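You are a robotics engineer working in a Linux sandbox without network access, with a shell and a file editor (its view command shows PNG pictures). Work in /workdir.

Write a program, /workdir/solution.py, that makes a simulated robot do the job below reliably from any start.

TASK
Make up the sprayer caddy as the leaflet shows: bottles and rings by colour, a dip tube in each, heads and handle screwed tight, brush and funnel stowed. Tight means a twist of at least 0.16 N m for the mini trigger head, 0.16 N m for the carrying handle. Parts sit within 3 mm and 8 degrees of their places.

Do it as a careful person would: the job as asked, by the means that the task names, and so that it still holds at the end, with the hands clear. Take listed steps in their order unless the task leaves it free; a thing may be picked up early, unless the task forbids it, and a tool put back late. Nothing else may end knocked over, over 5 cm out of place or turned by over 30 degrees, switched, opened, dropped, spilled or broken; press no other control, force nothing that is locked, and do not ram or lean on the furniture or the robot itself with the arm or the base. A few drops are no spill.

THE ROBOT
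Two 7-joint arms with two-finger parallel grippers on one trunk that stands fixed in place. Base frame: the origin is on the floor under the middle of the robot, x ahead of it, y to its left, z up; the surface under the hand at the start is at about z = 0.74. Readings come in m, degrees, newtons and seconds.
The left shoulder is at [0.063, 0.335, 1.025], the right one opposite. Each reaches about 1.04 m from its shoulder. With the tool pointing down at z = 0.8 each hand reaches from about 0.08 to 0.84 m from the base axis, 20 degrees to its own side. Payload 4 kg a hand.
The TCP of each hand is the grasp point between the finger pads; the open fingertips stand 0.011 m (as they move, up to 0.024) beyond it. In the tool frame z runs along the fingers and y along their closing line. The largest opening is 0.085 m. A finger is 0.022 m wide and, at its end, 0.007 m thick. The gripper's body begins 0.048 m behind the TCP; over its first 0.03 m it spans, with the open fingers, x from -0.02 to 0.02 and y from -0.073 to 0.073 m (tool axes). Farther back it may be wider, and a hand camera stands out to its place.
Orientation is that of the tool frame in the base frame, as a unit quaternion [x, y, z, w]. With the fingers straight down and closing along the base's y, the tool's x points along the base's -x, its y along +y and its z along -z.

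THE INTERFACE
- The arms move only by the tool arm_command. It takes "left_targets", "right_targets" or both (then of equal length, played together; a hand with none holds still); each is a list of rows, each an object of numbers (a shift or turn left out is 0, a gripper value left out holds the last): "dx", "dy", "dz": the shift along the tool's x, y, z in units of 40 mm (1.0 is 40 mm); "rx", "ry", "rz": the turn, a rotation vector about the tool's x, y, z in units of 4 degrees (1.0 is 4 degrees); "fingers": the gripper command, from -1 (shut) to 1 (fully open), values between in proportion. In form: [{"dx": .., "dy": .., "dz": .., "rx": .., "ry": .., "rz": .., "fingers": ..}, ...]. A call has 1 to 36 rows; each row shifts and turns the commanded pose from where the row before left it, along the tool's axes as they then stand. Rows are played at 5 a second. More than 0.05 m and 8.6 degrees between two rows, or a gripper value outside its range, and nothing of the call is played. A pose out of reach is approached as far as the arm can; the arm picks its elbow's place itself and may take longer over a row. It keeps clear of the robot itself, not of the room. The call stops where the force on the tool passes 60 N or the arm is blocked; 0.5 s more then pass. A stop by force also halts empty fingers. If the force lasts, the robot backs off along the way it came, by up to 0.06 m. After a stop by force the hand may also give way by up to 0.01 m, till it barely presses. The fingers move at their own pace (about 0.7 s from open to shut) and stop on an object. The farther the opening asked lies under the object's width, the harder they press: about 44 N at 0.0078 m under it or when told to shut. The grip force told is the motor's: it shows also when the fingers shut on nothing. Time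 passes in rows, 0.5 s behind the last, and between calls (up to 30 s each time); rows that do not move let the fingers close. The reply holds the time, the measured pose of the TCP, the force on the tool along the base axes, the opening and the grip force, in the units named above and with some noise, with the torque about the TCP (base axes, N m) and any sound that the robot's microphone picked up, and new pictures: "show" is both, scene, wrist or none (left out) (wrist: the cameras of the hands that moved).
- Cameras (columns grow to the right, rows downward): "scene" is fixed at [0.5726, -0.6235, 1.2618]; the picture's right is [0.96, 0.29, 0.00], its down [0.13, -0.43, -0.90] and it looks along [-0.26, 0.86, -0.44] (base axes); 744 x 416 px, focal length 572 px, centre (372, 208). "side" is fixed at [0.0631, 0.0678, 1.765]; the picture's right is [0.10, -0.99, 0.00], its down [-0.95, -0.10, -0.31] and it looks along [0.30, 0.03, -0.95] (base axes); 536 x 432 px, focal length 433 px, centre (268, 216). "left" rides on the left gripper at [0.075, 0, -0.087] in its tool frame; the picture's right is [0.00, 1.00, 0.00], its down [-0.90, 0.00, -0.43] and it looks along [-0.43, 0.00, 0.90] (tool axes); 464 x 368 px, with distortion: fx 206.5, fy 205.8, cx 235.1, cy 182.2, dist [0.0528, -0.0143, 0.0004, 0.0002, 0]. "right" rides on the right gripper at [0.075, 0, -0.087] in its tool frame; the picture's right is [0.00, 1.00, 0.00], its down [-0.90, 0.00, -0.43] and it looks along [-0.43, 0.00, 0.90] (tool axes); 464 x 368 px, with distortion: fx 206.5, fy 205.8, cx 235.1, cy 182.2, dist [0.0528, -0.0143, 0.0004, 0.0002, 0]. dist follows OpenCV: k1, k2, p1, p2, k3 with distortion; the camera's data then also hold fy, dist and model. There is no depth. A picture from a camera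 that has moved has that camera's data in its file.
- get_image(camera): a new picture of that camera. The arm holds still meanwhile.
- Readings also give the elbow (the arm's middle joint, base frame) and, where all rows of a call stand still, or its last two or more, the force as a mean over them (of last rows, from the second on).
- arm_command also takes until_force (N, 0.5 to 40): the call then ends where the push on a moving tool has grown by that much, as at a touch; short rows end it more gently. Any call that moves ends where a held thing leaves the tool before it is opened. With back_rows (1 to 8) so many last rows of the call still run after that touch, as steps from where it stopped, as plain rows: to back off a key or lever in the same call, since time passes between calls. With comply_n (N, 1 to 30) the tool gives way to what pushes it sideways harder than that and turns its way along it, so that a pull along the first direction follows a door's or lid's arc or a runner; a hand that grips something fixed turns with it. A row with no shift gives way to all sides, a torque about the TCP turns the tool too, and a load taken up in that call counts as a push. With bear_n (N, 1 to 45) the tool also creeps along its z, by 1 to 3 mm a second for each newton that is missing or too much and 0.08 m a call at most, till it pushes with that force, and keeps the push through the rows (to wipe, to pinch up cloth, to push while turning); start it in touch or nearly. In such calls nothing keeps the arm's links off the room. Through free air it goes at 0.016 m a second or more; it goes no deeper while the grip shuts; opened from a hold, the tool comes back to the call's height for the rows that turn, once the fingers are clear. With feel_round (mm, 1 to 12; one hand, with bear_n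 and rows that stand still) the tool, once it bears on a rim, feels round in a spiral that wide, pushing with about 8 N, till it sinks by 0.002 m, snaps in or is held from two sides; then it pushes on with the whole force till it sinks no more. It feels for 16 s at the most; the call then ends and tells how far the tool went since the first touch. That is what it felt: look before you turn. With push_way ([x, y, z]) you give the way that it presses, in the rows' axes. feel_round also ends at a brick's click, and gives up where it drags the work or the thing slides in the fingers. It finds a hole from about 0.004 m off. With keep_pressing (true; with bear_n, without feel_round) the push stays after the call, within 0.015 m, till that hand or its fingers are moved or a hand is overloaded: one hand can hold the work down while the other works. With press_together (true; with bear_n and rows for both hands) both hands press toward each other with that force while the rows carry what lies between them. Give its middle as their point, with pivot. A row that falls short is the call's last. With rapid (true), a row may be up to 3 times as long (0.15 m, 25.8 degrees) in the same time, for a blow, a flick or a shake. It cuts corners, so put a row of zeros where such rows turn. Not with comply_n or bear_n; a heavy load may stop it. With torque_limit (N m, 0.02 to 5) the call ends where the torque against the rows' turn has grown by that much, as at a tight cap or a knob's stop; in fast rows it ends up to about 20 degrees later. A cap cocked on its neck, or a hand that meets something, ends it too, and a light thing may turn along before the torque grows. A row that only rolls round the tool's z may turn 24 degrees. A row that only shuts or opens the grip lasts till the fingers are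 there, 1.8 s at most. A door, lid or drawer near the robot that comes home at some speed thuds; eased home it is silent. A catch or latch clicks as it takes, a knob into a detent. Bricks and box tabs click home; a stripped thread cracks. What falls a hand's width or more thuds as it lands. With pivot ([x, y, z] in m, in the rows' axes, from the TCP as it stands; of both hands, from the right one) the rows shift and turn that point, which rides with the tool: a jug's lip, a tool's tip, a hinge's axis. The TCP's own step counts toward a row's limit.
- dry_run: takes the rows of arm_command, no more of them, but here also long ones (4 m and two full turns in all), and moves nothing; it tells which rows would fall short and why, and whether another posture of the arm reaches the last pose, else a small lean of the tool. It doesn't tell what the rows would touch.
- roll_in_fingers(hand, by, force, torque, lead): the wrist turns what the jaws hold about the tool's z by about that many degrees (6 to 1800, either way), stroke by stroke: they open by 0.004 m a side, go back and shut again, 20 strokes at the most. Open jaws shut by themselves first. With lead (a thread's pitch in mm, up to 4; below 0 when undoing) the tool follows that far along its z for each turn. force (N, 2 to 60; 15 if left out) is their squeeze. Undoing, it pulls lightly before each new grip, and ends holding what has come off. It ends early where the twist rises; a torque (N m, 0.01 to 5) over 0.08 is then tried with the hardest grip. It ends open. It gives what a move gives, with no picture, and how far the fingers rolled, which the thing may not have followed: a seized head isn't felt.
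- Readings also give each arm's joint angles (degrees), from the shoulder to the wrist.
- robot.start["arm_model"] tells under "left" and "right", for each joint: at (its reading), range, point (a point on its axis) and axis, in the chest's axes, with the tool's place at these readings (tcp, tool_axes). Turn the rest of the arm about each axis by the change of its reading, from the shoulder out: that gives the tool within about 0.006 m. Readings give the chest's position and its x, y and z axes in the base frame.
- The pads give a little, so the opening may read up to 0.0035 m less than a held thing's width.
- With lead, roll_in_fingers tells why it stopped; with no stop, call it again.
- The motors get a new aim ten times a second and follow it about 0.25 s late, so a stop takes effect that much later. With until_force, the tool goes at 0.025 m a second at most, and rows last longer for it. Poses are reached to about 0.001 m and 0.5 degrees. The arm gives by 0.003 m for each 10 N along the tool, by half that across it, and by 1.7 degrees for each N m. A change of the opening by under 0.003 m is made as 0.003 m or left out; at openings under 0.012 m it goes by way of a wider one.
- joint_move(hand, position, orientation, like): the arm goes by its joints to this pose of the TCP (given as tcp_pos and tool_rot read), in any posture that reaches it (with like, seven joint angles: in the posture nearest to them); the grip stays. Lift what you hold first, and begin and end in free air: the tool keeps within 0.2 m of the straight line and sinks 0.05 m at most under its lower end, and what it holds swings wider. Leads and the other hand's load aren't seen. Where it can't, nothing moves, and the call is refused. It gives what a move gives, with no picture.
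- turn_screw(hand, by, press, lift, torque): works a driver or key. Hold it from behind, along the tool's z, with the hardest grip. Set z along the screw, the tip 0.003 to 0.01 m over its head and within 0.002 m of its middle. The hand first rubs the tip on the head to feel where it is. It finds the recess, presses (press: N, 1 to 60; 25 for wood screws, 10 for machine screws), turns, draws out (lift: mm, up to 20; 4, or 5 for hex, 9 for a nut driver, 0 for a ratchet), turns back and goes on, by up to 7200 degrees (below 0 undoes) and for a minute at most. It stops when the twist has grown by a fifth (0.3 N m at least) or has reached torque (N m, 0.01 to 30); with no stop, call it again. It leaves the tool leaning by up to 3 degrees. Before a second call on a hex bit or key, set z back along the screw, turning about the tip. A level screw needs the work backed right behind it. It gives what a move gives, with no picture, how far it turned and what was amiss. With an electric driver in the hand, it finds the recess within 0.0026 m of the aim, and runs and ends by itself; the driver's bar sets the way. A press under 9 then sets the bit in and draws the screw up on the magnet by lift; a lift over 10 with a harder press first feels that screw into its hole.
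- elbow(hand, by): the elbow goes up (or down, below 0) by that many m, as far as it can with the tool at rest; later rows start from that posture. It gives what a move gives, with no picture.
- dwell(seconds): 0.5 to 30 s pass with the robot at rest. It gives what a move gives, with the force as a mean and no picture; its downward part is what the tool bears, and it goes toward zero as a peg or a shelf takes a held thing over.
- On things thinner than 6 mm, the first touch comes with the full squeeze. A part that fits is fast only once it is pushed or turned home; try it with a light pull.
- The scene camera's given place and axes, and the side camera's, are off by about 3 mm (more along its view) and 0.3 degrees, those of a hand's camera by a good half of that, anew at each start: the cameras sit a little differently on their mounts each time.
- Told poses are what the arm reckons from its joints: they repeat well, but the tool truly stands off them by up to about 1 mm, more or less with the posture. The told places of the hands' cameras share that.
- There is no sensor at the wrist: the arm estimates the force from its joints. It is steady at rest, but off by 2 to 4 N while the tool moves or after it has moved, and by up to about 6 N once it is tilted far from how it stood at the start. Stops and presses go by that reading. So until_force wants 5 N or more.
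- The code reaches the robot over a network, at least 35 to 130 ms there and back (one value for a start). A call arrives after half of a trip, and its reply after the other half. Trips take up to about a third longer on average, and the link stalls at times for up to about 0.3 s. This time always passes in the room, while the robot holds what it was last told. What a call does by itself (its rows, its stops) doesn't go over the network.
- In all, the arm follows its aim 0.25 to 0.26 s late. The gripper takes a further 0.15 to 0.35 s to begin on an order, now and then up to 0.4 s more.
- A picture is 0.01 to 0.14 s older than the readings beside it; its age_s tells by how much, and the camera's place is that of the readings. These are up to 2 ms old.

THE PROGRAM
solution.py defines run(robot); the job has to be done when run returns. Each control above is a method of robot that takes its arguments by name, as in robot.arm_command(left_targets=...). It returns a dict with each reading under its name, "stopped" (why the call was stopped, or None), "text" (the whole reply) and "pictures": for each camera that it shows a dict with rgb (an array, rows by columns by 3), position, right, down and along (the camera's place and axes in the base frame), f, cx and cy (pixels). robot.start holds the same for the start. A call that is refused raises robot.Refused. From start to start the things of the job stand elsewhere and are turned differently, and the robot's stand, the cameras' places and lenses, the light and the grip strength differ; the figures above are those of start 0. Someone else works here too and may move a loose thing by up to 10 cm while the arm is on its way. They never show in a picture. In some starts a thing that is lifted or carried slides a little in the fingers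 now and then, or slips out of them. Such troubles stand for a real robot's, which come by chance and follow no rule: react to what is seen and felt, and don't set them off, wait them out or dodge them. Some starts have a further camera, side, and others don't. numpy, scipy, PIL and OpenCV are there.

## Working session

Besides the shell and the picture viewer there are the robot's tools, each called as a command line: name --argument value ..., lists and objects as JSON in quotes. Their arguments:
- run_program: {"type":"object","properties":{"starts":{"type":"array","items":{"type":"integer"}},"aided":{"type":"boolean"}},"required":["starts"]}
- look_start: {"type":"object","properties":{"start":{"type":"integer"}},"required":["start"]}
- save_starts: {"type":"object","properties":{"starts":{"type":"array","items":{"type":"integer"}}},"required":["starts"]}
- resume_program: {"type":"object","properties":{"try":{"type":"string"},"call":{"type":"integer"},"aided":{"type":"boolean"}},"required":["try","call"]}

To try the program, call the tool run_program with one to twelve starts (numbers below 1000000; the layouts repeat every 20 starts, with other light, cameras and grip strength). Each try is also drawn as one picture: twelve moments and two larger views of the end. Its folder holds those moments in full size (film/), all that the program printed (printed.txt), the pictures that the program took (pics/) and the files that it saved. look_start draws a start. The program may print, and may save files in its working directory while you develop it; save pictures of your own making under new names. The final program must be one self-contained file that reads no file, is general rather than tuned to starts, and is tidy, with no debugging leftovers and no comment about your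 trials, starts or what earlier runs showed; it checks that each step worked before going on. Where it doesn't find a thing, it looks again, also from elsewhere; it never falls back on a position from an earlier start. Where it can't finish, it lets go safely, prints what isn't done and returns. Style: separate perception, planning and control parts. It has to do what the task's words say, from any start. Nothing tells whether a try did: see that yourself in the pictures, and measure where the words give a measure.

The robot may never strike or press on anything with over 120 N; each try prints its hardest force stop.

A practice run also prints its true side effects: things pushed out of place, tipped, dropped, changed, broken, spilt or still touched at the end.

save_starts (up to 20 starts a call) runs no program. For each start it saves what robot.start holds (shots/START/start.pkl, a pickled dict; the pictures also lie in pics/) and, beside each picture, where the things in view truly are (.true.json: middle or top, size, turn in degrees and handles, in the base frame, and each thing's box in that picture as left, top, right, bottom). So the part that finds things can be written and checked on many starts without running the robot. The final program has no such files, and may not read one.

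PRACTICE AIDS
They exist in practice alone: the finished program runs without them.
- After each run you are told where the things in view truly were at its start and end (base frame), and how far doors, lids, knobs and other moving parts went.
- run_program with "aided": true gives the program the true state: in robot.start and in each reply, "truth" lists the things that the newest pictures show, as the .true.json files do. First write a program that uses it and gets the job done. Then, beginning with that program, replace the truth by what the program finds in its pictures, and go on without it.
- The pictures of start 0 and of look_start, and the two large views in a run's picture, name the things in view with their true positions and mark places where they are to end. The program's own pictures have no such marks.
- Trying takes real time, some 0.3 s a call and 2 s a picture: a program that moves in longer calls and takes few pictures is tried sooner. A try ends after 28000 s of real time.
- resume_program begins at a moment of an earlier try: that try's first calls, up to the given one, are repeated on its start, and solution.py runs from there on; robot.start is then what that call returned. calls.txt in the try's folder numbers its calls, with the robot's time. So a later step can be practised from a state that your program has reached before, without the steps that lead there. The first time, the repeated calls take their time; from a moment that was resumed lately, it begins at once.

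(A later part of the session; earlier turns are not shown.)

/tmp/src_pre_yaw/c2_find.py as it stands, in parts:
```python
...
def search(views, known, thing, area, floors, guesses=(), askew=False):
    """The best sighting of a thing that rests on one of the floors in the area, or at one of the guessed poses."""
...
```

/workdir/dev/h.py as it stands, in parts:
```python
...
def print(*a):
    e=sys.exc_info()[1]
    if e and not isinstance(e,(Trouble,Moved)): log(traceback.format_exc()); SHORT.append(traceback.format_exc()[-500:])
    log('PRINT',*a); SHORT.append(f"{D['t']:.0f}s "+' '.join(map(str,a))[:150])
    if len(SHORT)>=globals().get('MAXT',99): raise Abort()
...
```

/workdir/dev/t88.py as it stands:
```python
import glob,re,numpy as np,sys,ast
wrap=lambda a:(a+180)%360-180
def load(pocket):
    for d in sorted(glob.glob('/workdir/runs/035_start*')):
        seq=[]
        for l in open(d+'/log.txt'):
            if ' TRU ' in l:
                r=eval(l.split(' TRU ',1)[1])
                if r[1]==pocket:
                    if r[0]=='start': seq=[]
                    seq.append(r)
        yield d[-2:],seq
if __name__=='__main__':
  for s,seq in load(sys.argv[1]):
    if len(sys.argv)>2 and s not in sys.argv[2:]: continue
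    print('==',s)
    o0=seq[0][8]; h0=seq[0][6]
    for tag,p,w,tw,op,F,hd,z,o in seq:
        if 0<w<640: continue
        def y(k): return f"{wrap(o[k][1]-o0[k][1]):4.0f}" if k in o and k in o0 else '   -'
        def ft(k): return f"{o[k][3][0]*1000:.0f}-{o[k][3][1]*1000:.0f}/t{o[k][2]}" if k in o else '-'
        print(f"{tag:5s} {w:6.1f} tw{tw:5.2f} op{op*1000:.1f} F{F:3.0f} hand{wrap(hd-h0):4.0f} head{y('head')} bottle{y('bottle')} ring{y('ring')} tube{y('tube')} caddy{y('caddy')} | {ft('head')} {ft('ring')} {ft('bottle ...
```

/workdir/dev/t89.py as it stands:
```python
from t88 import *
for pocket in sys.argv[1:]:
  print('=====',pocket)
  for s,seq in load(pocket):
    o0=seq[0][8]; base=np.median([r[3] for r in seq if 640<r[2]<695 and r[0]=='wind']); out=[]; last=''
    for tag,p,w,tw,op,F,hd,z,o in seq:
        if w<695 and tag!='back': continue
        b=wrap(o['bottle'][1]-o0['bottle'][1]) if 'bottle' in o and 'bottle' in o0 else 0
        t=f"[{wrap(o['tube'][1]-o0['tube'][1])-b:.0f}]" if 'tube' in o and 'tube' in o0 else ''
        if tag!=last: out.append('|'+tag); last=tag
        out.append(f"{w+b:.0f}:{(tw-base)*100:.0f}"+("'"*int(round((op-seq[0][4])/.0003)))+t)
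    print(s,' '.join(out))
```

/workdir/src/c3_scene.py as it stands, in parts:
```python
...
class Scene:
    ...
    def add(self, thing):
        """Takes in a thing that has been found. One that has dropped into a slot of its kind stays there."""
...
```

```bash
cd /workdir/dev && python3 t89.py yellow blue | cut -c1-420; cat exp1.py; python3 - <<'E'
import json,glob
f=sorted(glob.glob('/workdir/shots/*/pics/*.true.json'))[:3]
print(f)
t=json.load(open(f[0])); t=t['things'] if isinstance(t,dict) else t
for x in t:
    if any(k in x['name'] for k in('ring','head','bottle','tube')): print(x)
E
```

```text
===== yellow
41 |wind 699:-3[1] 709:-5[0] 713:-6[0] 717:6[-1] 720:2'[-1] 723:7'[-2] 726:16'[-2] 730:10'[-2] 734:28'[-3] 738:27'''[-3] 741:40''''[-4] |back 739:10[-4] 739:-6[-4] 737:-13'[-4] 733:-7[-3] 728:-2[-2] 725:0[-2] 720:-12[-1] 716:-13[-1] 712:-18[0]
42 |wind 704:-7[-1] 713:18[-2] 717:4[-1] 720:7[-2] 724:13[-3] 728:0[-2] 731:16[-3] 734:34[-4] 738:47'[-4] |back 738:9[-4] 736:-4[-4] 733:-8[-4] 729:-6[-3] 725:-5[-2] 721:-5[-2] 717:-4[-1] 713:-10[-1] 708:-11[0]
44 |wind 699:-5[-1] 710:-6[-1] 713:-2[-2] 717:-10[-1] 720:-12[-2] 724:-4[-2] 726:11[-3] 730:20[-3] 734:32'[-4] 738:36'[-4] |back 738:-6[-4] 736:-18[-3] 733:-16[-3] 729:-18[-3] 725:-16[-2] 721:-8[-2] 716:-16[-1] 713:-8[-1] 709:-16[-1]
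46 |wind 700:14[-1] 710:3[-1] 714:6[-2] 717:6[-2] 720:16[-2] 723:9[-2] 727:16[-3] 730:26[-4] 734:37[-4] 738:48[-5] 742:33''[-6] |back 742:-2[-6] 741:-13[-5] 737:-22[-4] 733:-28[-4] 729:-22[-3] 725:-14[-2] 720:3[-1] 716:5[-1] 712:7[-1]
47 |wind 699:2[0] 709:1[0] 712:-1[-1] 717:3[-1] 721:13[-2] 723:8[-2] 727:14[-3] 731:13[-3] 734:25[-4] 737:26[-3] 741:36[-4] 745:36''[-5] |back 745:-3[-5] 744:-16[-5] 740:-25[-4] 736:-18[-3] 732:-13[-3] 728:0[-2] 724:-14[-2] 720:-8[-1] 716:-10[-1]
49 |wind 700:1[0] 710:-8[-1] 714:-6[-1] 717:-3[-1] 721:7[-1] 724:7[-1] 727:4[-2] 731:13[-3] 734:23''[-3] 738:27''[-4] 742:34''[-4] |back 742:-1[-5] 739:-20[-4] 736:-18[-3] 732:-10[-2] 728:0[-2] 725:-11[-2] 721:-1[-2] 717:-12[-1] 713:-5[-1]
50 |wind 699:6[0] 706:8[0] 710:16''[-1] 713:36''[0] 717:42'''[0] |back 716:-4[-1] 715:-16[-1] 714:-34''[-1] 710:-29''[0] 705:-28''[0] 701:-26''[0] 696:-18''[1] 692:-12''[1] 688:-8''[0]
51 |wind 700:7[-1] 710:-6[-1] 714:2[-1] 717:16[-1] 721:23[-2] 723:19[-2] 727:36[-2] 730:22[-3] 734:20[-3] 738:38[-4] 742:30[-4] 746:47'[-5] |back 746:3[-5] 744:-10[-4] 741:-22[-4] 737:-14[-3] 733:-8[-3] 729:-4[-2] 725:-11[-2] 721:-5[-1] 717:-9[-1]
57 |wind 700:-12[0] 709:-5[-1] 714:5[-1] 718:6[-2] 721:-4[-2] 724:10[-2] 726:14[-3] 730:12[-3] 734:22[-4] 738:20'[-4] 742:26'[-5] |back 742:-6[-5] 740:-24[-4] 737:-22[-4] 733:-20[-4] 729:-22[-3] 725:-18[-3] 721:-26[-2] 717:-16[-2] 713:-12[-1]
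59 |wind 700:-2[0] 707:18[0] 710:32'[-1] 714:44'[-1] 718:54'[-1] |back 717:2[-1] 716:-12[-1] 714:-30[-1] 710:-32[0] 705:-18[0] 702:-11[0] 697:4[0] 693:6[0] 689:2[0]
===== blue
41 |wind 700:-1[-3] 710:-9[-3] 712:18'[-4] 714:38'''[-3] 718:47''''[-4] |hard 722:50''''''''[-4] 726:57''''''''''[-4] 730:64''''''''''''''[-4] 734:46'''''''''''''''''[-5] 738:42''''''''''''''''''''''[-5] 742:49''''''''''''''''''''''''''[-5] 746:50'''''''''''''''''''''''''''[-5] |back 744:11''''''''''''''''''''''''''[-5] 740:0'''''''''''''''''''''''[-5] 738:-13''''''''''''''''''''[-5] 732:5'''''''''''''''''[-4] 730:-9
42 |wind 700:-6[0] 708:12[0] 710:12[-1] 714:42'[-1] 717:64'[0] |hard 720:57'''[-1] 724:80'''[-1] 728:80''''[-2] |back 726:10'[-2] 726:-2[-2] 725:-32[-2] 721:-60[-2] 717:-54'[-1] 713:-48'[-1] 709:-26[-1] 705:-20[-1] 701:6[-1]
44 |wind 700:8[0] 706:22[0] 710:29[-1] 714:48'[-1] 718:60'[-1] |hard 721:64''[-2] 724:70''[-1] 728:82''[-1] 732:98'''''[-2] |back 730:20'[-2] 729:2[-3] 728:-20[-2] 725:-58'[-1] 721:-55'[-1] 717:-51'[-1] 713:-42'[-1] 708:-22'[-1] 705:-16'[-1]
46 |wind 698:-1[0] 709:10[0] 713:4[-1] 716:-6[-1] 720:6[-1] 723:0[-1] 726:4[-2] 731:16''[-3] 734:27''[-3] 738:15''[-4] 741:25''[-4] 745:23''[-4] 749:34''''[-5] |hard 753:39''''[-6] 757:43''''[-7] 760:55'''''[-7] 764:54'''''[-8] 768:63''''''''[-9] 772:72'''''''''[-10] 775:78'''''''''''[-10] |back 772:24'''''''[-10] 768:21''[-10] 767:-1[-10] 766:-11[-10] 764:-35''[-10] 761:-43''[-9] 757:-51''[-8] 753:-51''[-7] 749:-32'
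47 |wind 700:14[0] 710:-1[-1] 714:6[-1] 718:11[-2] 721:1[-2] 724:14[-2] 727:18[-2] 731:26[-3] 735:20[-4] 739:25[-4] 742:34''[-5] 746:42''[-5] |hard 750:46''[-6] 754:50''[-7] 757:54''[-7] 760:68''[-9] 762:70''[-9] 765:74''[-9] 766:64''[-10] |back 764:12''[-10] 764:-12[-10] 762:-20[-9] 761:-30[-9] 759:-26[-8] 757:-38''[-8] 755:-38''[-8] 752:-46''[-6] 748:-52''[-6]
49 |wind 699:5[1] 708:2[0] 713:4[0] 717:16[-1] 720:8[-1] 724:12[-2] 726:22[-2] 729:26''[-2] 733:29''[-2] |hard 737:40''[-3] 740:52''[-4] 744:64'''[-5] 748:70'''[-6] 752:74''''[-7] |back 750:8''[-7] 749:-22[-7] 748:-42[-7] 747:-38''[-6] 744:-48''[-5] 743:-45''[-5] 739:-48''[-4] 735:-30''[-3] 730:-18''[-2]
50 |wind 700:1[1] 706:6[1] 710:38[0] 714:48''[0] |hard 717:72'''[-1] 721:60'''[-1] 724:66''''[0] 728:60'''''''[0] 732:76'''''''''''[-1] 736:62''''''''''''''''[-1] 742:58''''''''''''''''''''[-2] |back 740:10''''''''''''''''''[-1] 738:2''''''''''''''''''[-1] 737:-12''''''''''''''''''[-1] 733:-22''''''''''''''''''[-1] 729:-4'''''''''''''''''''[-1] 725:-15'''''''''''''''''''[-1] 720:-18'''''''''''''''''''[-1] 716:-2'''''
51 |wind 700:-6[0] 710:16[-1] 714:12[-1] 717:21[-1] 721:14[-1] 725:3[-3] 727:13[-2] 730:21[-3] 735:18[-4] 738:24[-4] 742:14[-5] 746:26[-5] 750:44'[-6] 753:55'[-6] |hard 757:64'''[-7] 760:82'''''[-8] |back 758:12[-8] 758:-24[-8] 756:-21[-7] 753:-34[-7] 750:-30[-6] 746:-31[-6] 742:-14[-5] 738:-8[-5] 734:-24[-4]
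57 |wind 700:2[-1] 710:4[-1] 714:8[-2] 718:4[-3] 721:9[-2] 724:24[-3] 727:20[-3] 730:30'[-4] 734:26'[-4] 738:36'[-5] |hard 742:46'''[-6] 746:57''''[-7] 750:50''''[-7] 754:57''''[-8] 758:60''''[-9] 760:60''''[-9] 764:77'''''[-10] |back 761:12'[-10] 760:-4[-10] 760:-16[-10] 758:-22[-9] 756:-38'[-9] 752:-29'[-8] 748:-23'[-8] 744:-20'[-7] 740:-32'[-6]
59 |wind 700:2[0] 710:0[-1] 713:3[0] 717:2[-1] 720:14[-1] 724:8[-2] 727:8[-2] 731:6[-3] 735:13[-3] 738:24'[-4] 742:25'[-4] |hard 746:52'[-6] 749:71'[-6] 754:41'''[-7] 757:60'''[-7] 761:45'''[-8] 764:62''''[-9] 768:75''''[-10] |back 766:17'[-10] 766:-4[-10] 765:-18[-10] 762:-38'[-10] 758:-43'[-9] 754:-27'[-8] 749:-32'[-7] 745:-33'[-6] 741:-31'[-5]
RESUME=None; MAXT=30; NOSIDE=False
ONLY=lambda x: x.kind in('bottle','ring','tube','head')
def setup(j):
    for x in j.scene.slots:
        if (x.kind=='ring' and x.pocket in('red','blue')) or (x.kind=='tube' and x.pocket in('yellow','blue')): x.done=True
def _risen(self,slot,view,rise):
    ring, evidence = self.slot("ring", slot.pocket).part or self.slot("bottle", slot.pocket).part, Evidence([view], self.others(*self.resting))
    low, high = (evidence.match(ring, shifted(ring.pose, height * Z)[None])[0][0] for height in (0, rise))
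    return high > low
Scene.has_risen=_risen
_tighten=Hands.tighten
def _probe(self,slot,hand,axis):
    _tighten(self,slot,hand,axis); b=self.body
    def step(deg):
        aim,before=b.aims[hand],heading(b.tool(hand)[:3,0])
        b.play(hand,[shifted(turned(aim,Z,-deg,axis),-slot.fit.thread*deg/slot.fit.winding*Z)],still=2,bear_n=HOLD_DOWN)
        a=wrap(before-heading(b.tool(hand)[:3,0])); slot.wound+=a; slot.spin-=a
        return f"{slot.wound:.1f}:{b.twist(hand):.2f}:{b.opening(hand)*1000:.1f}"
    log('PROBE',slot.pocket,f'{slot.wound:.0f}')
    out=[]
    while slot.wound>665 and len(out)<30: out.append(step(-4))
    log('BACK',*out); out=[]; tw=[]
    base=np.median([float(step(4).split(':')[1]) for _ in range(5)])
    while len(out)<26 and sum(tw[-3:])<1.2:
        out.append(step(4)); tw.append(b.twist(hand)-base)
    log('AGAIN',f'{base:.2f}',*out)
Hands.tighten=_probe
['/workdir/shots/0/pics/000_left.true.json', '/workdir/shots/0/pics/000_right.true.json', '/workdir/shots/0/pics/000_scene.true.json']
{'name': 'blue square bottle', 'centre': [0.281, 0.458, 0.79], 'size': [0.042, 0.042, 0.101], 'yaw': 3.0, 'tilt': 0, 'foot_top_z': [0.74, 0.841]}
{'name': 'blue neck ring', 'centre': [0.299, 0.25, 0.744], 'size': [0.033, 0.033, 0.009], 'yaw': 65.0, 'tilt': 0, 'foot_top_z': [0.74, 0.749]}
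{'name': 'dip tube', 'centre': [0.505, -0.152, 0.799], 'size': [0.02, 0.02, 0.098], 'yaw': 85.0, 'tilt': 0, 'foot_top_z': [0.75, 0.848]}
{'name': 'red square bottle', 'centre': [0.335, 0.344, 0.79], 'size': [0.042, 0.042, 0.101], 'yaw': -74.0, 'tilt': 0, 'foot_top_z': [0.74, 0.841], 'box': [164, -5, 213, 28]}
{'name': 'red neck ring', 'centre': [0.246, 0.369, 0.744], 'size': [0.033, 0.033, 0.009], 'yaw': 121.0, 'tilt': 0, 'foot_top_z': [0.74, 0.749]}
{'name': 'dip tube', 'centre': [0.469, -0.149, 0.799], 'size': [0.02, 0.02, 0.098], 'yaw': 85.0, 'tilt': 0, 'foot_top_z': [0.75, 0.848]}
{'name': 'yellow square bottle', 'centre': [0.456, 0.36, 0.79], 'size': [0.042, 0.042, 0.101], 'yaw': -153.0, 'tilt': 0, 'foot_top_z': [0.74, 0.841], 'box': [184, 86, 227, 130]}
{'name': 'yellow neck ring', 'centre': [0.251, 0.103, 0.744], 'size': [0.033, 0.033, 0.009], 'yaw': 88.0, 'tilt': 0, 'foot_top_z': [0.74, 0.749]}
{'name': 'dip tube', 'centre': [0.433, -0.146, 0.799], 'size': [0.02, 0.02, 0.098], 'yaw': 85.0, 'tilt': 0, 'foot_top_z': [0.75, 0.848]}
{'name': 'green square bottle', 'centre': [0.358, 0.409, 0.79], 'size': [0.042, 0.042, 0.101], 'yaw': 90.0, 'tilt': 0, 'foot_top_z': [0.74, 0.841], 'box': [225, -5, 266, 46]}
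{'name': 'green neck ring', 'centre': [0.249, 0.161, 0.744], 'size': [0.033, 0.033, 0.009], 'yaw': 91.0, 'tilt': 0, 'foot_top_z': [0.74, 0.749]}
{'name': 'dip tube', 'centre': [0.397, -0.143, 0.799], 'size': [0.02, 0.02, 0.098], 'yaw': 85.0, 'tilt': 0, 'foot_top_z': [0.75, 0.848]}
{'name': 'mini trigger head', 'centre': [0.484, 0.002, 0.758], 'size': [0.05, 0.027, 0.046], 'yaw': 165.0, 'tilt': 103, 'foot_top_z': [0.732, 0.785]}
```

```bash
cd /workdir && for d in runs/034_start*; do python3 - $d <<'E'
import sys,re
L=open(sys.argv[1]+'/log.txt').read().split('\n'); p=None; fw=[]
for l in L:
    if 'FIT head' in l: fw=[]
    m=re.search(r'  wind ([\d.]+) twist ([-\d.e]+)',l)
    if m: fw.append((float(m.group(1)),float(m.group(2))))
    m=re.search(r'PROBE (\w+) (\d+)',l)
    if m:
        p=m.group(1)
        if p in('yellow',): print(sys.argv[1][-2:],p,'FWD',' '.join(f'{a:.0f}:{t*100:.0f}' for a,t in fw if a>675))
    if p in('yellow',):
        for tag in('BACK','AGAIN'):
            if f' {tag} ' in l:
                print('     ',tag,' '.join(f"{float(x.split(':')[0]):.0f}:{float(x.split(':')[1])*100:.0f}" for x in l.split(tag)[1].split() if ':' in x))
E
done
```

```text
45 yellow FWD 684:-5 694:-2 704:2 714:-6 718:-3 722:-15 726:-11 730:-8 734:-3 738:-4 742:0 746:2 750:-20 754:-12 758:-15 762:-4 766:-11 770:5 774:-12 784:9 794:-1 804:26 807:67
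      BACK 804:-10 800:-16 796:-13 792:-5 788:-11 784:-3 780:-15 776:-21 772:-14 768:-25 764:-20 760:-5 756:-11 752:-7 748:-21 744:-24 740:-15 736:-18 732:-22 728:-30 724:-9 720:0 716:-16 712:-23 708:-22 704:-21 700:-25 696:-16 692:-9 688:-23
      AGAIN 712:-11 716:-13 720:-7 724:-9 728:-2 732:-10 736:-7 740:4 744:-6 748:5 752:-16 756:-13 760:6 764:6 768:-10 772:-9 776:-8 780:7 784:-5 788:-5 792:-5 796:3 800:2 804:26 807:62 810:64
46 yellow FWD 680:10 690:-1 700:1 710:5 714:2 718:20 722:29 726:-3 730:-7 734:0 738:1 742:-3 746:5 750:1 754:-5 758:-8 762:-13 766:-2 770:5 780:-11 790:1 800:-12 810:1 818:89
      BACK 816:33 812:-5 809:-27 805:-13 800:-9 797:-5 793:-16 788:-8 784:-7 781:-22 777:-17 772:-8 768:-2 765:-2 761:-4 756:-10 753:-7 749:-22 745:-27 741:-17 737:-13 732:-26 728:-6 725:-22 721:-19 717:-17 713:-35 709:-26 704:-12 701:-10
      AGAIN 724:16 727:94 730:97
47 yellow FWD 680:-5 690:-2 700:7 709:10 714:4 718:9 722:3 726:-6 729:7 733:53 736:110
      BACK 733:45 730:-6 726:-9 722:-6 718:1 714:3 710:-7 706:-12 702:-16 698:-18 694:-16 690:-11 686:-10 682:0 678:-14 674:-11 670:-13 666:-13 662:-10
      AGAIN 686:-1 690:-7 694:6 698:6 702:-1 706:-2 710:3 714:-7 718:0 721:-5 726:-10 730:0 733:18 736:90 740:89
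49 yellow FWD 680:6 690:6 700:13 710:33 714:17 718:13 722:17 726:8 730:12 734:2 737:41 740:112
      BACK 738:28 734:8 730:17 726:12 722:12 718:6 714:-4 710:0 706:-2 702:0 698:3 694:6 690:9 686:14 682:13 678:4 674:10 670:12 666:12 662:-1
      AGAIN 686:3 690:0 694:13 698:25 702:24 706:15 710:13 714:5 718:9 722:6 726:10 730:16 734:18 738:19 742:25 746:16 750:12 754:6 758:3 762:-3 766:6 770:12 774:21 776:66 780:124
50 yellow FWD 680:1 690:4 699:0 710:-2 713:16 718:7 722:6 726:13 730:11 733:23 737:66
      BACK 733:24 730:4 726:-2 722:0 718:0 714:-1 710:2 706:0 702:-15 698:6 694:-11 690:-6 686:8 682:-3 678:1 674:2 670:-4 666:-2 662:2
      AGAIN 685:0 690:3 693:10 698:3 701:11 706:4 709:7 713:20 718:7 722:6 726:2 730:16 733:37 736:69 740:85
51 yellow FWD 680:3 690:13 700:31 704:9 714:18 718:14 722:7 726:-7 730:-1 734:21 737:67 740:104
      BACK 737:69 734:25 730:7 726:17 722:8 718:-3 714:-2 711:-15 706:20 702:-2 698:12 694:-3 690:9 686:2 682:-6 678:7 674:9 670:3 666:-11 662:-9
      AGAIN 686:9 690:10 694:10 698:11 702:22 706:10 710:7 714:18 718:9 722:17 726:10 730:2 734:13 737:90 740:108
57 yellow FWD 680:7 690:-6 700:9 710:19 714:19 718:25 722:16 725:66
      BACK 722:0 719:-12 715:-18 711:-16 706:-14 702:-2 698:-5 694:-21 690:-13 686:-19 682:-19 678:-8 674:-14 670:-5 666:5 662:-6
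      AGAIN 686:4 690:5 694:6 698:12 702:2 706:3 710:8 714:10 718:14 722:9 725:52 728:91
58 yellow FWD 680:-2 690:-5 700:-1 710:1 714:5 718:-4 722:-8 726:-21 730:-6 733:19 736:64
      BACK 734:9 730:-8 726:-2 722:-16 718:-17 714:-6 710:-4 706:-12 702:-9 698:-12 694:-6 690:-16 686:-22 682:-2 678:-7 674:-6 670:-16 666:-17 662:-6
      AGAIN 686:-11 690:-8 694:-3 698:1 702:-12 706:6 710:0 714:-1 718:0 722:-1 726:-11 730:-2 733:28 736:67 740:84
59 yellow FWD 680:4 690:4 700:-5 710:2 714:6 718:-2 722:3 726:-1 730:0 734:-2 738:-12 742:-14 746:1 750:-9 754:-8 758:-7 762:-2 766:-13 770:-16 774:-11 784:-7 794:-1 804:-3 814:-1 824:17 826:63 830:91
      BACK 827:39 824:-15 820:-20 816:-20 812:-15 808:-12 804:-7 800:-3 796:-11 792:-12 788:-2 784:-2 780:-2 776:-4 772:-13 768:-10 764:-11 760:-14 756:-9 752:-13 748:-5 744:-2 740:1 736:-9 732:-5 728:0 724:-3 720:4 716:2 712:-9
      AGAIN 736:7 740:1 744:1 748:5 752:1 756:4 760:4 763:0 768:-9 772:-3 776:-5 780:-17 784:-19 788:0 792:-8 796:-10 800:-3 804:-14 808:-6 812:3 816:1 820:-1 824:10 826:77 830:103
```

```bash
cd /workdir/dev && python3 - <<'E'
from t88 import *
for pocket in ('yellow','blue'):
  for s,seq in load(pocket):
    w=[r for r in seq if r[0] in('wind','start')]; end=w[-1][2]
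    o=w[0][8]
    def rel(r,k):
        o=r[8]
        if k not in o or 'bottle' not in o: return '-'
        d=(np.array(o[k][0])-o['bottle'][0])*1000
        return f"({d[0]:.0f},{d[1]:.0f},{d[2]:.0f})t{o[k][2]}y{wrap(o[k][1]-o['bottle'][1]):.0f}[{o[k][3][0]*1000-700:.0f},{o[k][3][1]*1000-800:.0f}]"
    print('E' if end<730 else 'L',pocket[0],s,' '.join(f"{r[2]:.0f}:{rel(r,'tube')}" for r in w if r[2]<670)[:260])
E
cd ..; grep -ho "sound[^.]*\|[Cc]lick[^.]*\|thud[^.]*" runs/03[2-5]_start*/log.txt | sort | uniq -c; ls runs/035_start41; ls runs/033_start57
```

```text
L y 41 0:(1,1,16)t1y-73[63,61] 250:(0,0,16)t1y-72[63,61] 330:(1,1,16)t0y-72[63,61] 510:(1,0,15)t2y-72[63,62] 660:(1,0,15)t1y-72[63,61]
L y 42 0:(0,0,16)t0y-180[63,61] 250:(1,1,16)t1y-180[63,61] 320:(0,0,16)t1y-180[63,61] 510:(0,0,16)t0y-180[63,61] 660:(1,0,16)t1y-180[63,61] 670:(1,0,16)t1y-180[63,61]
L y 44 0:(1,-1,16)t1y-179[63,61] 250:(1,-1,16)t0y-179[63,61] 300:(1,-1,16)t0y-179[63,61] 480:(1,-1,16)t0y-179[63,61] 660:(1,-1,16)t0y-179[63,61] 670:(0,0,16)t1y-179[63,61]
L y 46 0:(1,1,16)t1y49[63,61] 250:(1,0,16)t1y48[63,61] 310:(0,0,16)t0y48[63,61] 490:(1,0,16)t1y48[63,61] 660:(1,1,16)t0y48[63,61] 670:(1,1,16)t0y49[63,61]
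L y 47 0:(0,0,15)t1y165[63,61] 240:(0,0,16)t0y165[63,61] 420:(0,-1,16)t0y165[63,61] 610:(0,0,16)t0y165[63,61] 660:(0,-1,16)t0y165[63,61] 670:(0,-1,16)t0y165[63,61]
L y 49 0:(1,0,16)t1y72[63,61] 250:(1,-1,16)t1y72[63,61] 300:(0,0,16)t0y72[63,61] 480:(1,-1,16)t1y72[63,61] 660:(1,-1,16)t1y72[63,61]
E y 50 0:(1,0,16)t0y-162[63,61] 220:(1,0,16)t0y-162[63,61] 399:(1,0,16)t0y-162[63,61] 569:(1,0,16)t0y-162[63,61] 660:(1,0,15)t1y-162[63,61] 670:(1,0,16)t0y-162[63,61]
L y 51 0:(0,0,16)t0y-59[63,61] 230:(-1,1,16)t0y-60[63,61] 250:(-1,0,16)t0y-60[63,61] 430:(0,0,16)t0y-59[63,61] 620:(0,0,16)t0y-59[63,61] 660:(0,0,16)t0y-58[63,61] 670:(0,0,16)t0y-59[63,61]
L y 57 0:(1,0,16)t1y46[63,61] 250:(0,0,16)t0y46[63,61] 300:(0,0,16)t0y46[63,61] 480:(0,0,16)t0y45[63,61] 660:(0,0,16)t0y45[63,61] 670:(0,0,16)t0y46[63,61]
E y 59 0:(0,0,16)t0y-132[63,61] 250:(1,0,16)t0y-132[63,61] 310:(1,0,16)t0y-133[63,61] 490:(1,0,16)t0y-133[63,61] 660:(1,0,16)t0y-132[63,61]
E b 41 0:(0,0,16)t0y-76[63,61] 250:(0,0,15)t1y-76[63,61] 310:(0,0,16)t0y-77[63,61] 490:(0,0,15)t2y-77[63,62] 660:(0,-1,15)t2y-78[63,62] 670:(0,0,15)t1y-78[63,61]
E b 42 0:(1,0,16)t0y13[63,61] 250:(0,0,16)t0y13[63,61] 267:(1,0,15)t0y13[63,61] 277:(1,0,15)t1y13[63,61] 287:(1,0,16)t0y13[63,61] 297:(1,0,16)t0y13[63,61] 307:(1,0,16)t0y13[63,61] 311:(1,0,16)t0y13[63,61] 315:(1,0,16)t0y13[63,61] 325:(1,0,16)t0y13[63,61] 335:(1,0,16)
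E b 44 0:(-1,0,16)t0y-60[63,61] 250:(-1,0,16)t0y-60[63,61] 320:(0,-1,16)t0y-60[63,61] 490:(0,0,16)t0y-60[63,61] 660:(0,0,16)t0y-60[63,61] 670:(0,0,16)t0y-60[63,61]
L b 46 0:(0,0,16)t1y20[63,61] 250:(0,-1,16)t1y21[63,61] 450:(0,-1,15)t1y21[63,61] 640:(0,-1,16)t0y21[63,61] 660:(0,0,16)t0y20[63,61] 670:(0,0,16)t0y20[63,61]
L b 47 0:(0,-1,16)t0y-31[63,61] 250:(0,-1,16)t0y-31[63,61] 439:(0,0,16)t0y-31[63,61] 620:(0,-1,16)t0y-31[63,61] 660:(0,-1,16)t0y-31[63,61] 670:(0,0,16)t0y-31[63,61]
L b 49 0:(0,0,15)t2y85[63,62] 250:(0,-1,15)t1y86[63,61] 300:(-1,-1,15)t1y86[63,61] 470:(0,0,15)t2y86[63,62] 660:(0,0,15)t1y85[63,62] 670:(0,-1,16)t0y86[63,61]
E b 50 0:(0,0,16)t1y31[63,61] 250:(0,0,16)t0y30[63,61] 300:(0,0,16)t0y31[63,61] 480:(1,1,16)t1y31[63,61] 660:(0,1,16)t0y32[63,61] 670:(0,0,16)t1y32[63,61]
L b 51 0:(0,0,16)t1y114[63,61] 250:(-1,0,16)t1y114[63,61] 290:(0,0,16)t0y114[63,61] 470:(-1,0,16)t0y114[63,61] 650:(-1,0,16)t0y114[63,61] 660:(0,0,16)t0y115[63,61] 670:(-1,0,16)t0y114[63,61]
L b 57 0:(1,0,16)t0y121[63,61] 250:(0,0,16)t0y120[63,61] 279:(0,0,16)t0y120[63,61] 459:(0,0,16)t0y120[63,61] 639:(0,0,16)t0y121[63,61] 660:(0,0,16)t0y120[63,61] 670:(0,0,16)t0y120[63,61]
L b 59 0:(0,0,16)t1y136[63,61] 250:(-1,0,16)t0y136[63,61] 299:(0,0,16)t1y136[63,61] 469:(0,0,16)t0y136[63,61] 649:(0,0,16)t0y136[63,61] 660:(0,0,16)t0y136[63,61]
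      1 thud stopped (left hand): the held thing left the tool; the commanded pose is now the measured one
      1 thud stopped (right hand): the held thing left the tool; the commanded pose is now the measured one
      1 thud stopped in row 10 (left hand): the held thing left the tool; the commanded pose is now the measured one
calls.txt
cp
film
film.png
log.txt
ov
pics
printed.txt
solution.py
views.pkl
calls.txt
cp
film
film.png
log.txt
ov
pics
printed.txt
solution.py
views.pkl
```

```bash
cd /workdir && for d in runs/034_start*; do python3 - $d <<'E'
import sys,re
L=open(sys.argv[1]+'/log.txt').read().split('\n'); p=None; fw=[]
for l in L:
    if 'FIT head' in l: fw=[]
    m=re.search(r'  wind ([\d.]+) twist ([-\d.e]+)',l)
    if m: fw.append((float(m.group(1)),float(m.group(2))))
    m=re.search(r'PROBE (\w+) (\d+)',l)
    if m:
        p=m.group(1)
        if p in('green',): print(sys.argv[1][-2:],p,'FWD',' '.join(f'{a:.0f}:{t*100:.0f}' for a,t in fw if a>675))
    if p in('green',):
        for tag in('BACK','AGAIN'):
            if f' {tag} ' in l:
                print('     ',tag,' '.join(f"{float(x.split(':')[0]):.0f}:{float(x.split(':')[1])*100:.0f}" for x in l.split(tag)[1].split() if ':' in x))
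E
done; grep -h " tight head" runs/02[6-9]_start*/log.txt | awk '{print $7,$9}' | tr '\n' ';' | cut -c1-1500
```

```text
45 green FWD 680:11 690:-6 700:2 710:6 714:18 718:33 721:55
      BACK 718:0 715:-20 711:-37 707:-36 703:-20 698:-6 694:-15 690:-14 686:-15 682:-15 678:-19 675:-27 670:-16 666:-15 662:-16
      AGAIN 686:-2 690:-6 694:-11 698:-9 702:-11 706:2 710:9 714:21 717:27 721:57 725:57
46 green FWD 680:2 690:3 700:3 710:1 714:4 718:5 722:3 725:11 730:13 733:21 737:27 741:39 745:42
      BACK 742:2 738:0 734:-9 730:-16 726:-27 722:-15 718:-10 714:-7 710:-1 706:9 702:-5 698:-7 694:-5 690:-10 686:3 682:-4 678:-2 674:-11 670:-4 666:-3 662:-8
      AGAIN 686:-7 690:-2 694:-2 698:0 701:-1 706:-2 710:0 714:-1 718:2 722:9 726:2 730:0 733:24 737:23 741:30 745:33 749:32 753:43 757:53
47 green FWD 680:-16 690:-12 700:-4 710:-3 714:5 718:15 722:12 726:8 730:14 734:14 738:27 741:18 745:25 749:28 753:44
      BACK 750:3 746:-20 743:-19 738:-18 734:-21 730:-27 726:-28 722:-31 718:-21 714:-18 710:-8 706:-9 702:-17 698:-21 694:-25 690:-21 686:-15 682:-13 678:-6 674:-16 670:-9 666:-20 662:-15
      AGAIN 686:-3 690:-10 694:1 698:-13 702:-15 706:-7 710:-1 714:-6 718:-9 722:12 726:4 730:0 733:19 737:27 741:32
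49 green FWD 680:8 690:-1 700:6 710:19 713:38 717:55
      BACK 714:10 710:-6 707:-17 703:-14 698:-10 694:-2 690:1 686:-7 682:-10 678:-4 674:-8 670:-10 666:9 662:16
      AGAIN 686:9 690:17 694:19 698:7 702:11 706:19 710:41 713:42 717:43 721:62 724:76
50 green FWD 680:7 690:2 700:5 710:6 714:10 718:11 722:13 726:29 730:25 733:17 737:40 741:35 745:33
      BACK 742:13 738:-4 734:2 730:-8 726:-14 722:-4 718:6 714:-6 710:-9 706:4 702:6 698:-5 694:7 690:-4 686:-1 682:6 678:0 674:5 670:5 666:9 662:9
      AGAIN 686:6 690:11 694:-2 698:9 702:6 706:3 710:13 714:1 718:15 721:13 726:14 730:18 734:30 737:25 741:31 745:52 749:25 753:61
51 green FWD 680:15 690:13 700:21 710:35 714:44 717:50
      BACK 714:-3 711:-10 707:-5 703:6 698:9 695:12 690:-10 686:-2 682:13 678:4 674:2 671:-6 666:4 662:5
      AGAIN 686:19 690:14 694:11 698:9 702:8 706:17 710:13 714:37 717:34 721:45 725:84
57 green FWD 680:5 690:0 700:5 710:3 714:0 718:10 722:13 726:10 730:2 734:4 738:23 741:25 745:40
      BACK 742:-3 738:-7 734:-18 730:-12 726:-9 722:-4 718:3 714:0 710:-1 706:2 702:-1 698:-4 694:-8 690:-9 686:-12 682:-2 678:-4 674:2 670:0 666:-5 662:-11
      AGAIN 686:5 690:4 694:1 698:6 702:11 706:4 710:6 714:13 718:13 722:8 726:13 730:26 734:27 737:22 741:36 745:32 749:45 753:42 757:46
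58 green FWD 680:-4 690:-4 700:6 704:15 708:7 712:6 715:37
      BACK 712:-6 708:-18 704:-23 701:-9 696:-4 692:-4 688:-6 684:-13 680:-17 676:-17 672:-7 669:-15 664:-5
      AGAIN 688:-9 692:-9 696:-3 700:-2 704:4 708:8 712:23 715:25 719:35 723:49 727:50
59 green FWD 680:-6 690:-8 700:-12 710:-1 714:5 718:5 722:13 726:7 729:11 734:17 737:21 741:26 745:33
      BACK 742:-1 738:0 734:-4 730:-2 726:-1 723:-5 718:-17 714:-16 710:-22 706:-11 702:-20 698:-18 694:-22 690:-16 686:-15 682:-16 678:-11 674:-4 670:-4 666:-2 662:5
      AGAIN 686:3 690:2 694:-6 698:-11 702:-9 706:-15 710:-8 714:-3 718:-2 722:-1 726:-1 730:9 734:11 737:18 742:19 745:22 749:23 753:38 757:48 761:48
75 721;-60 721;15 741;15 733;-60 749;-90 749;15 717;120 1067;75 745;-60 753;120 741;180 760;-75 745;-105 753;15 725;-60 745;15 721;-150 749;-0 721;-90 721;75 749;-60 745;15 753;-90 745;15 753;-60 737;90 1041;-90 749;15 749;75 717;-90 721;-15 721;-60 745;90 76;-90 721;15 756;-60 717;-0 721;-150 741;-150 749;75 741;-0 753;-0 721;-165 749;-180 756;-0 721;-165 745;75 749;-165 761;30 749;-150 721;30 741;-90 721;-0 749;-166 721;15 753;-150 717;-0 745;-165 1023;75 760;105 721;-135 749;30 721;165 717;75 717;60 745;-105 738;-165 741;90 769;75 753;-165 741;-90 749;
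```

```bash
cd /workdir && grep -h "TAKE tube\|TAKE head\|FIT tube\|FIT head\|search head\|search tube\|search rack\|search board\| tight head\|SETDOWN head" runs/032_start50/log.txt | cut -c1-150; cat dev/cp.py; python3 - <<'E'
import json,glob
for s in (0,1,2,3):
    seen=[]
    for f in sorted(glob.glob(f'/workdir/shots/{s}/pics/*.true.json')):
        t=json.load(open(f)); t=t['things'] if isinstance(t,dict) else t
        print(s,f[-20:],[(x['name'].split()[0][:3]+x['name'].split()[-1][:4],round(x['centre'][0],2),round(x['centre'][1],2)) for x in t if 'tube' in x['name'] or 'head' in x['name'] or 'ring' in x['name']])
E
```

```text
39s c28 u4 search rack m0.31 s0.86 True 1187 [ 0.5027 -0.187   0.7877] tilt 0  ov3
39s c28 u5 search board m0.55 s0.68 True 1341 [ 0.5289 -0.0721  0.7507] tilt 0  ov4
64s c40 u21 search head m0.48 s0.78 True 892 [ 0.4956 -0.0293  0.7537] tilt 81  ov15
64s c40 u24 search head m0.29 s0.68 True 615 [ 0.6379 -0.092   0.7643] tilt 122  ov16
64s c40 u28 search head m0.38 s0.52 True 739 [ 0.5528 -0.1081  0.7622] tilt 94  ov17
64s c40 u31 search head m0.14 s0.74 True 680 [ 0.4369 -0.0868  0.7745] tilt 0  ov18
588s c386 u61 TAKE tube right tilt 12 w12 at [ 0.4948 -0.1869  0.8638] cost 0.33 open 0.026 rise 0.096 0.0015
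613s c400 u62 FIT tube at the green pocket right tilt 12 w12 at [0.5251 0.0514 0.8765] cost 0.25 open 0.026 rise 0.091
639s c418 u65 TAKE tube right tilt 12 w12 at [ 0.5307 -0.1875  0.8638] cost 0.33 open 0.026 rise 0.096 0.0015
658s c431 u66 FIT tube at the yellow pocket right tilt 12 w12 at [0.5239 0.1497 0.8755] cost 0.40 open 0.026 rise 0.091
686s c449 u69 TAKE tube right tilt 12 w12 at [ 0.5665 -0.1875  0.8638] cost 0.32 open 0.026 rise 0.096 0.0015
706s c462 u70 FIT tube at the red pocket right tilt 12 w12 at [0.6246 0.0496 0.876 ] cost 0.24 open 0.026 rise 0.091
731s c480 u72 TAKE tube right tilt 24 w12 at [ 0.5998 -0.1872  0.8644] cost 0.46 open 0.026 rise 0.096 0.0015
751s c493 u73 FIT tube at the blue pocket right tilt 24 w12 at [0.622  0.1499 0.8764] cost 0.50 open 0.026 rise 0.091
777s c511 u77 TAKE head left tilt 14 w27 at [ 0.6601 -0.0773  0.7869] cost 0.27 open 0.041 rise 0.016 0.0015
838s c543 u79 FIT head at the green pocket right tilt 1 w18 at [0.5258 0.0501 0.896 ] cost 0.00 open 0.032 rise 0.025
911s c598 u81 FIT head at the green pocket right tilt 1 w18 at [0.5258 0.0494 0.8969] cost 0.03 open 0.032 rise 0.025
1003s c644 u83  tight head from 155 turned 745 spin 19
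1009s c649 u85 TAKE head right tilt 18 w27 at [ 0.5711 -0.1067  0.7908] cost 0.05 open 0.041 rise 0.020 0.0015
1052s c683 u88 TAKE head left tilt 0 w18 at [ 0.4365 -0.0771  0.8044] cost 0.12 open 0.032 rise 0.020 0.0015
1078s c697 u89 FIT head at the red pocket left tilt 0 w18 at [0.625  0.0512 0.8955] cost 0.00 open 0.032 rise 0.025
1166s c736 u92  tight head from 125 turned 717 spin 18
1172s c741 u96 TAKE head right tilt 23 w50 at [ 0.4766 -0.0305  0.7732] cost 0.98 open 0.064 rise 0.016 0.0015
1208s c757 u98 SETDOWN head right tilt 71 w50 at [0.5891 0.2901 0.7831] cost 1.27 open 0.064 rise 0.015
1244s c771 u99 TAKE head left tilt 0 w18 at [0.606  0.2998 0.7934] cost 0.07 open 0.032 rise 0.016 0.0015
1274s c786 u99 FIT head at the blue pocket left tilt 0 w18 at [0.6243 0.151  0.8956] cost 0.01 open 0.032 rise 0.025
1381s c835 u104  tight head from -55 turned 753 spin 162
1387s c840 u105 TAKE head left tilt 2 w46 at [ 0.5591 -0.1141  0.7729] cost 0.73 open 0.060 rise 0.016 0.0015
1411s c855 u107 SETDOWN head left tilt 20 w46 at [0.6081 0.3205 0.7713] cost 0.50 open 0.060 rise 0.015
1436s c867 u108 TAKE head left tilt 6 w27 at [0.6024 0.3457 0.7721] cost 0.30 open 0.041 rise 0.016 0.0015
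1489s c898 u110 FIT head at the yellow pocket right tilt 0 w18 at [0.5247 0.1505 0.8954] cost 0.07 open 0.032 rise 0.025
1628s c972 u113  tight head from 20 turned 745 spin -116
from dv import *
class FakeRobot:
    Refused=Exception
    def __init__(s,start): s.start=start
def load_cp(run,call):
    cp=pickle.load(open(sorted(glob.glob(f'/workdir/runs/{run}*/cp/{call}.pkl'))[0],'rb')); j=Job(FakeRobot(cp['start'])); sc=j.scene
    sc.bench=Bench(cp['wall'],cp.get('edge')); sc.things=[make(k,P,c) for k,P,c,h in cp['things']]; j.body.mounts=cp['mounts']
    for x,(i,spin,done) in zip(sc.slots,cp['slots']): x.part=None if i is None else sc.things[i]; x.spin=spin; x.done=done; x.wound=x.fit.winding*done
    return j
def load_views(run,want,fixed=False):
    out={}; f=open(sorted(glob.glob(f'/workdir/runs/{run}*/views.pkl'))[0],'rb')
    while True:
        try: i,cam,pic,png,mount,tools,openings,col,things=pickle.load(f)
        except EOFError: return out
        if i in want and cam in HANDS or fixed and cam not in HANDS:
            v=View(dict(pic,rgb=cv2.imdecode(png,1)),mount,cam if cam in HANDS else None,tools,openings,col); v.things=[make(k,P,c).at(P,h) for k,P,c,h in things]; out[i if cam in HANDS else cam]=v
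def sd(st): return st and (f"{st.hand} tilt {angle_between(st.tool[:3,2],-Z):.0f} w{st.grasp.width/MM:.0f} at {st.tool[:3,3]} cost {st.cost:.2f}" if isinstance(st,Stop) else f"meet {st.taker} {st.cost:.2f}")
0 s/000_left.true.json [('bluring', 0.3, 0.25), ('diptube', 0.51, -0.15), ('redring', 0.25, 0.37), ('diptube', 0.47, -0.15), ('yelring', 0.25, 0.1), ('diptube', 0.43, -0.15), ('grering', 0.25, 0.16), ('diptube', 0.4, -0.14), ('minhead', 0.48, 0.0)]
0 /000_right.true.json [('bluring', 0.3, 0.25), ('diptube', 0.51, -0.15), ('redring', 0.25, 0.37), ('diptube', 0.47, -0.15), ('yelring', 0.25, 0.1), ('diptube', 0.43, -0.15), ('grering', 0.25, 0.16), ('diptube', 0.4, -0.14), ('minhead', 0.48, 0.0)]
0 /000_scene.true.json [('bluring', 0.3, 0.25), ('diptube', 0.51, -0.15), ('redring', 0.25, 0.37), ('diptube', 0.47, -0.15), ('yelring', 0.25, 0.1), ('diptube', 0.43, -0.15), ('grering', 0.25, 0.16), ('diptube', 0.4, -0.14), ('minhead', 0.48, 0.0)]
0 s/000_side.true.json [('bluring', 0.3, 0.25), ('diptube', 0.51, -0.15), ('redring', 0.25, 0.37), ('diptube', 0.47, -0.15), ('yelring', 0.25, 0.1), ('diptube', 0.43, -0.15), ('grering', 0.25, 0.16), ('diptube', 0.4, -0.14), ('minhead', 0.48, 0.0)]
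1 s/000_left.true.json [('bluring', 0.36, 0.21), ('diptube', 0.59, -0.11), ('redring', 0.32, 0.35), ('diptube', 0.56, -0.11), ('yelring', 0.38, 0.14), ('diptube', 0.52, -0.11), ('grering', 0.34, 0.29), ('diptube', 0.49, -0.11), ('minhead', 0.54, -0.0)]
1 /000_right.true.json [('bluring', 0.36, 0.21), ('diptube', 0.59, -0.11), ('redring', 0.32, 0.35), ('diptube', 0.56, -0.11), ('yelring', 0.38, 0.14), ('diptube', 0.52, -0.11), ('grering', 0.34, 0.29), ('diptube', 0.49, -0.11), ('minhead', 0.54, -0.0)]
1 /000_scene.true.json [('bluring', 0.36, 0.21), ('diptube', 0.59, -0.11), ('redring', 0.32, 0.35), ('diptube', 0.56, -0.11), ('yelring', 0.38, 0.14), ('diptube', 0.52, -0.11), ('grering', 0.34, 0.29), ('diptube', 0.49, -0.11), ('minhead', 0.54, -0.0)]
1 s/000_side.true.json [('bluring', 0.36, 0.21), ('diptube', 0.59, -0.11), ('redring', 0.32, 0.35), ('diptube', 0.56, -0.11), ('yelring', 0.38, 0.14), ('diptube', 0.52, -0.11), ('grering', 0.34, 0.29), ('diptube', 0.49, -0.11), ('minhead', 0.54, -0.0)]
2 s/000_left.true.json [('bluring', 0.39, 0.13), ('diptube', 0.63, -0.16), ('redring', 0.37, 0.35), ('diptube', 0.59, -0.16), ('yelring', 0.34, 0.06), ('diptube', 0.56, -0.15), ('grering', 0.34, 0.19), ('diptube', 0.52, -0.15), ('minhead', 0.62, -0.04)]
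2 /000_right.true.json [('bluring', 0.39, 0.13), ('diptube', 0.63, -0.16), ('redring', 0.37, 0.35), ('diptube', 0.59, -0.16), ('yelring', 0.34, 0.06), ('diptube', 0.56, -0.15), ('grering', 0.34, 0.19), ('diptube', 0.52, -0.15), ('minhead', 0.62, -0.04)]
2 /000_scene.true.json [('bluring', 0.39, 0.13), ('diptube', 0.63, -0.16), ('redring', 0.37, 0.35), ('diptube', 0.59, -0.16), ('yelring', 0.34, 0.06), ('diptube', 0.56, -0.15), ('grering', 0.34, 0.19), ('diptube', 0.52, -0.15), ('minhead', 0.62, -0.04)]
2 s/000_side.true.json [('bluring', 0.39, 0.13), ('diptube', 0.63, -0.16), ('redring', 0.37, 0.35), ('diptube', 0.59, -0.16), ('yelring', 0.34, 0.06), ('diptube', 0.56, -0.15), ('grering', 0.34, 0.19), ('diptube', 0.52, -0.15), ('minhead', 0.62, -0.04)]
3 s/000_left.true.json [('bluring', 0.33, 0.16), ('diptube', 0.6, -0.12), ('redring', 0.36, 0.31), ('diptube', 0.56, -0.12), ('yelring', 0.32, 0.1), ('diptube', 0.53, -0.12), ('grering', 0.42, 0.28), ('diptube', 0.49, -0.12), ('minhead', 0.65, -0.02)]
3 /000_right.true.json [('bluring', 0.33, 0.16), ('diptube', 0.6, -0.12), ('redring', 0.36, 0.31), ('diptube', 0.56, -0.12), ('yelring', 0.32, 0.1), ('diptube', 0.53, -0.12), ('grering', 0.42, 0.28), ('diptube', 0.49, -0.12), ('minhead', 0.65, -0.02)]
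3 /000_scene.true.json [('bluring', 0.33, 0.16), ('diptube', 0.6, -0.12), ('redring', 0.36, 0.31), ('diptube', 0.56, -0.12), ('yelring', 0.32, 0.1), ('diptube', 0.53, -0.12), ('grering', 0.42, 0.28), ('diptube', 0.49, -0.12), ('minhead', 0.65, -0.02)]
3 s/000_side.true.json [('bluring', 0.33, 0.16), ('diptube', 0.6, -0.12), ('redring', 0.36, 0.31), ('diptube', 0.56, -0.12), ('yelring', 0.32, 0.1), ('diptube', 0.53, -0.12), ('grering', 0.42, 0.28), ('diptube', 0.49, -0.12), ('minhead', 0.65, -0.02)]
```

```bash
cd /workdir && cat > dev/t94.py <<'E'
import glob,re,numpy as np,collections
R=[]
for d in sorted(glob.glob('/workdir/runs/02[89]_start*')+glob.glob('/workdir/runs/03[01235]_start*')):
    L=open(d+'/log.txt').read().split('\n'); takes=[]; tubes={}; rings=set(); last=None; n=0; heads=[]; cur=None; fits=0
    for l in L:
        m=re.search(r' TAKE (\w+ \w+|\w+) (left|right) tilt \d+ w\d+ at \[([^\]]*)\]',l)
        if m: last=(m.group(1),np.array(m.group(3).split(),float))
        if m and m.group(1)=='tube': takes.append(last[1])
        m=re.search(r' FIT (\w+) at the (\w+) pocket (\w+)',l)
        if m:
            cur=m.groups()
            if m.group(1)=='tube': tubes[m.group(2)]=last[1]
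            if m.group(1)=='ring': rings.add(m.group(2))
        m=re.search(r'tight head from (-?\d+) turned (\d+)',l)
        if m:
            n+=1; t=int(m.group(2))
            if 708<t<770 and cur[1] in tubes and cur[1] in rings and len(tubes)==4:
                xs=sorted(v[0] for v in tubes.values()); R.append(dict(run=d[-11:],pocket=cur[1],tube=3-xs.index(tubes[cur[1]][0]),n=n,late=t>730,layout=int(d.split('start')[1])%20,hand=cur[2]))
T=collections.defaultdict(str)
for r in R: T[r['pocket'],r['tube']]+='L' if r['late'] else 'e'
for k in sorted(T): print(k,T[k])
T=collections.defaultdict(str)
for r in R: T[r['n']]+='L' if r['late'] else 'e'
for k in sorted(T): print(k,T[k])
T=collections.defaultdict(list)
for r in R: T[r['layout'],r['pocket']].append(('L' if r['late'] else 'e')+str(r['tube']))
for lay in range(20): print(lay,[' '.join(T[lay,p]) for p in('green','yellow','red','blue')])
E
python3 dev/t94.py
```

```text
('blue', 0) LLLeeeLLLLLeLLLLLeLeLLLLLLLLLeeeLLLeLeLeL
('green', 3) eLeLLLeeLLLeLLLLeLeLLeLLLLLLLLeeLLLLLLeeLeL
('red', 1) LeLLLLeLLLeLeLLLeeLLeLLeeLeeLeLLeeLeeeLeLe
('yellow', 2) LLLeeLLLLeLeLLLLLLLLLLLeeeLLeLeLLLLLLeLeL
1 eLeLLLeeLLLeLLLLeLeLLeLLLLLLLLeeLLLLLLeeLeL
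2 LeLeeLLLLeLeLLLLLLLLLLLLeeLLeLeLeLeLLeLeL
3 LLLLLLeLLLeLeLLLeeLLeLLeeLeeLLLLLeLLLeeLeLe
4 LLLeeeLLLLLeLLLLLeLeLLLeLLLeeeeLLLeLeLeL
0 ['e3 L3 L3', 'L2 L2 L2', 'L1 e1 e1', 'L0 L0 L0']
1 ['L3 L3', 'L2 e2', 'e1 L1', 'L0 L0']
2 ['e3 L3', 'L2 e2', 'L1 e1', 'L0 L0']
3 ['L3 L3', 'L2 e2', 'L1 e1', 'L0 L0']
4 ['L3 L3', 'e2 L2', 'L1', 'e0 L0']
5 ['L3 L3', 'e2 L2', 'L1 L1', 'e0 L0']
6 ['L3 L3 e3', 'e2 e2', 'L1 e1 e1', 'L0 L0']
7 ['e3 e3', 'L2 L2', 'e1 L1', 'e0 e0']
8 ['e3 L3', 'L2 e2', 'L1 L1', 'L0 e0']
9 ['L3 L3', 'L2 L2', 'L1 e1', 'L0 e0']
10 ['e3 L3', 'L2 L2', 'L1 e1', 'L0 L0']
11 ['L3 L3', 'e2 L2', 'e1 L1', 'e0 L0']
12 ['L3 L3', 'L2', 'L1 e1', 'L0 L0']
13 ['L3 L3', 'L2 L2', 'L1 e1', 'L0 e0']
14 ['L3 L3', 'L2 L2', 'L1 L1', 'L0 L0']
15 ['e3 L3', 'L2 L2', 'e1 e1', 'L0 e0']
16 ['L3 e3', 'L2 L2', 'e1 e1', 'L0 L0']
17 ['e3 e3 e3', 'L2 L2 e2', 'L1 L1 L1', 'e0 L0 e0']
18 ['L3 L3', 'L2 L2', 'L1 e1', 'L0']
19 ['L3 e3', 'L2 e2', 'e1 L1', 'L0 e0']
```

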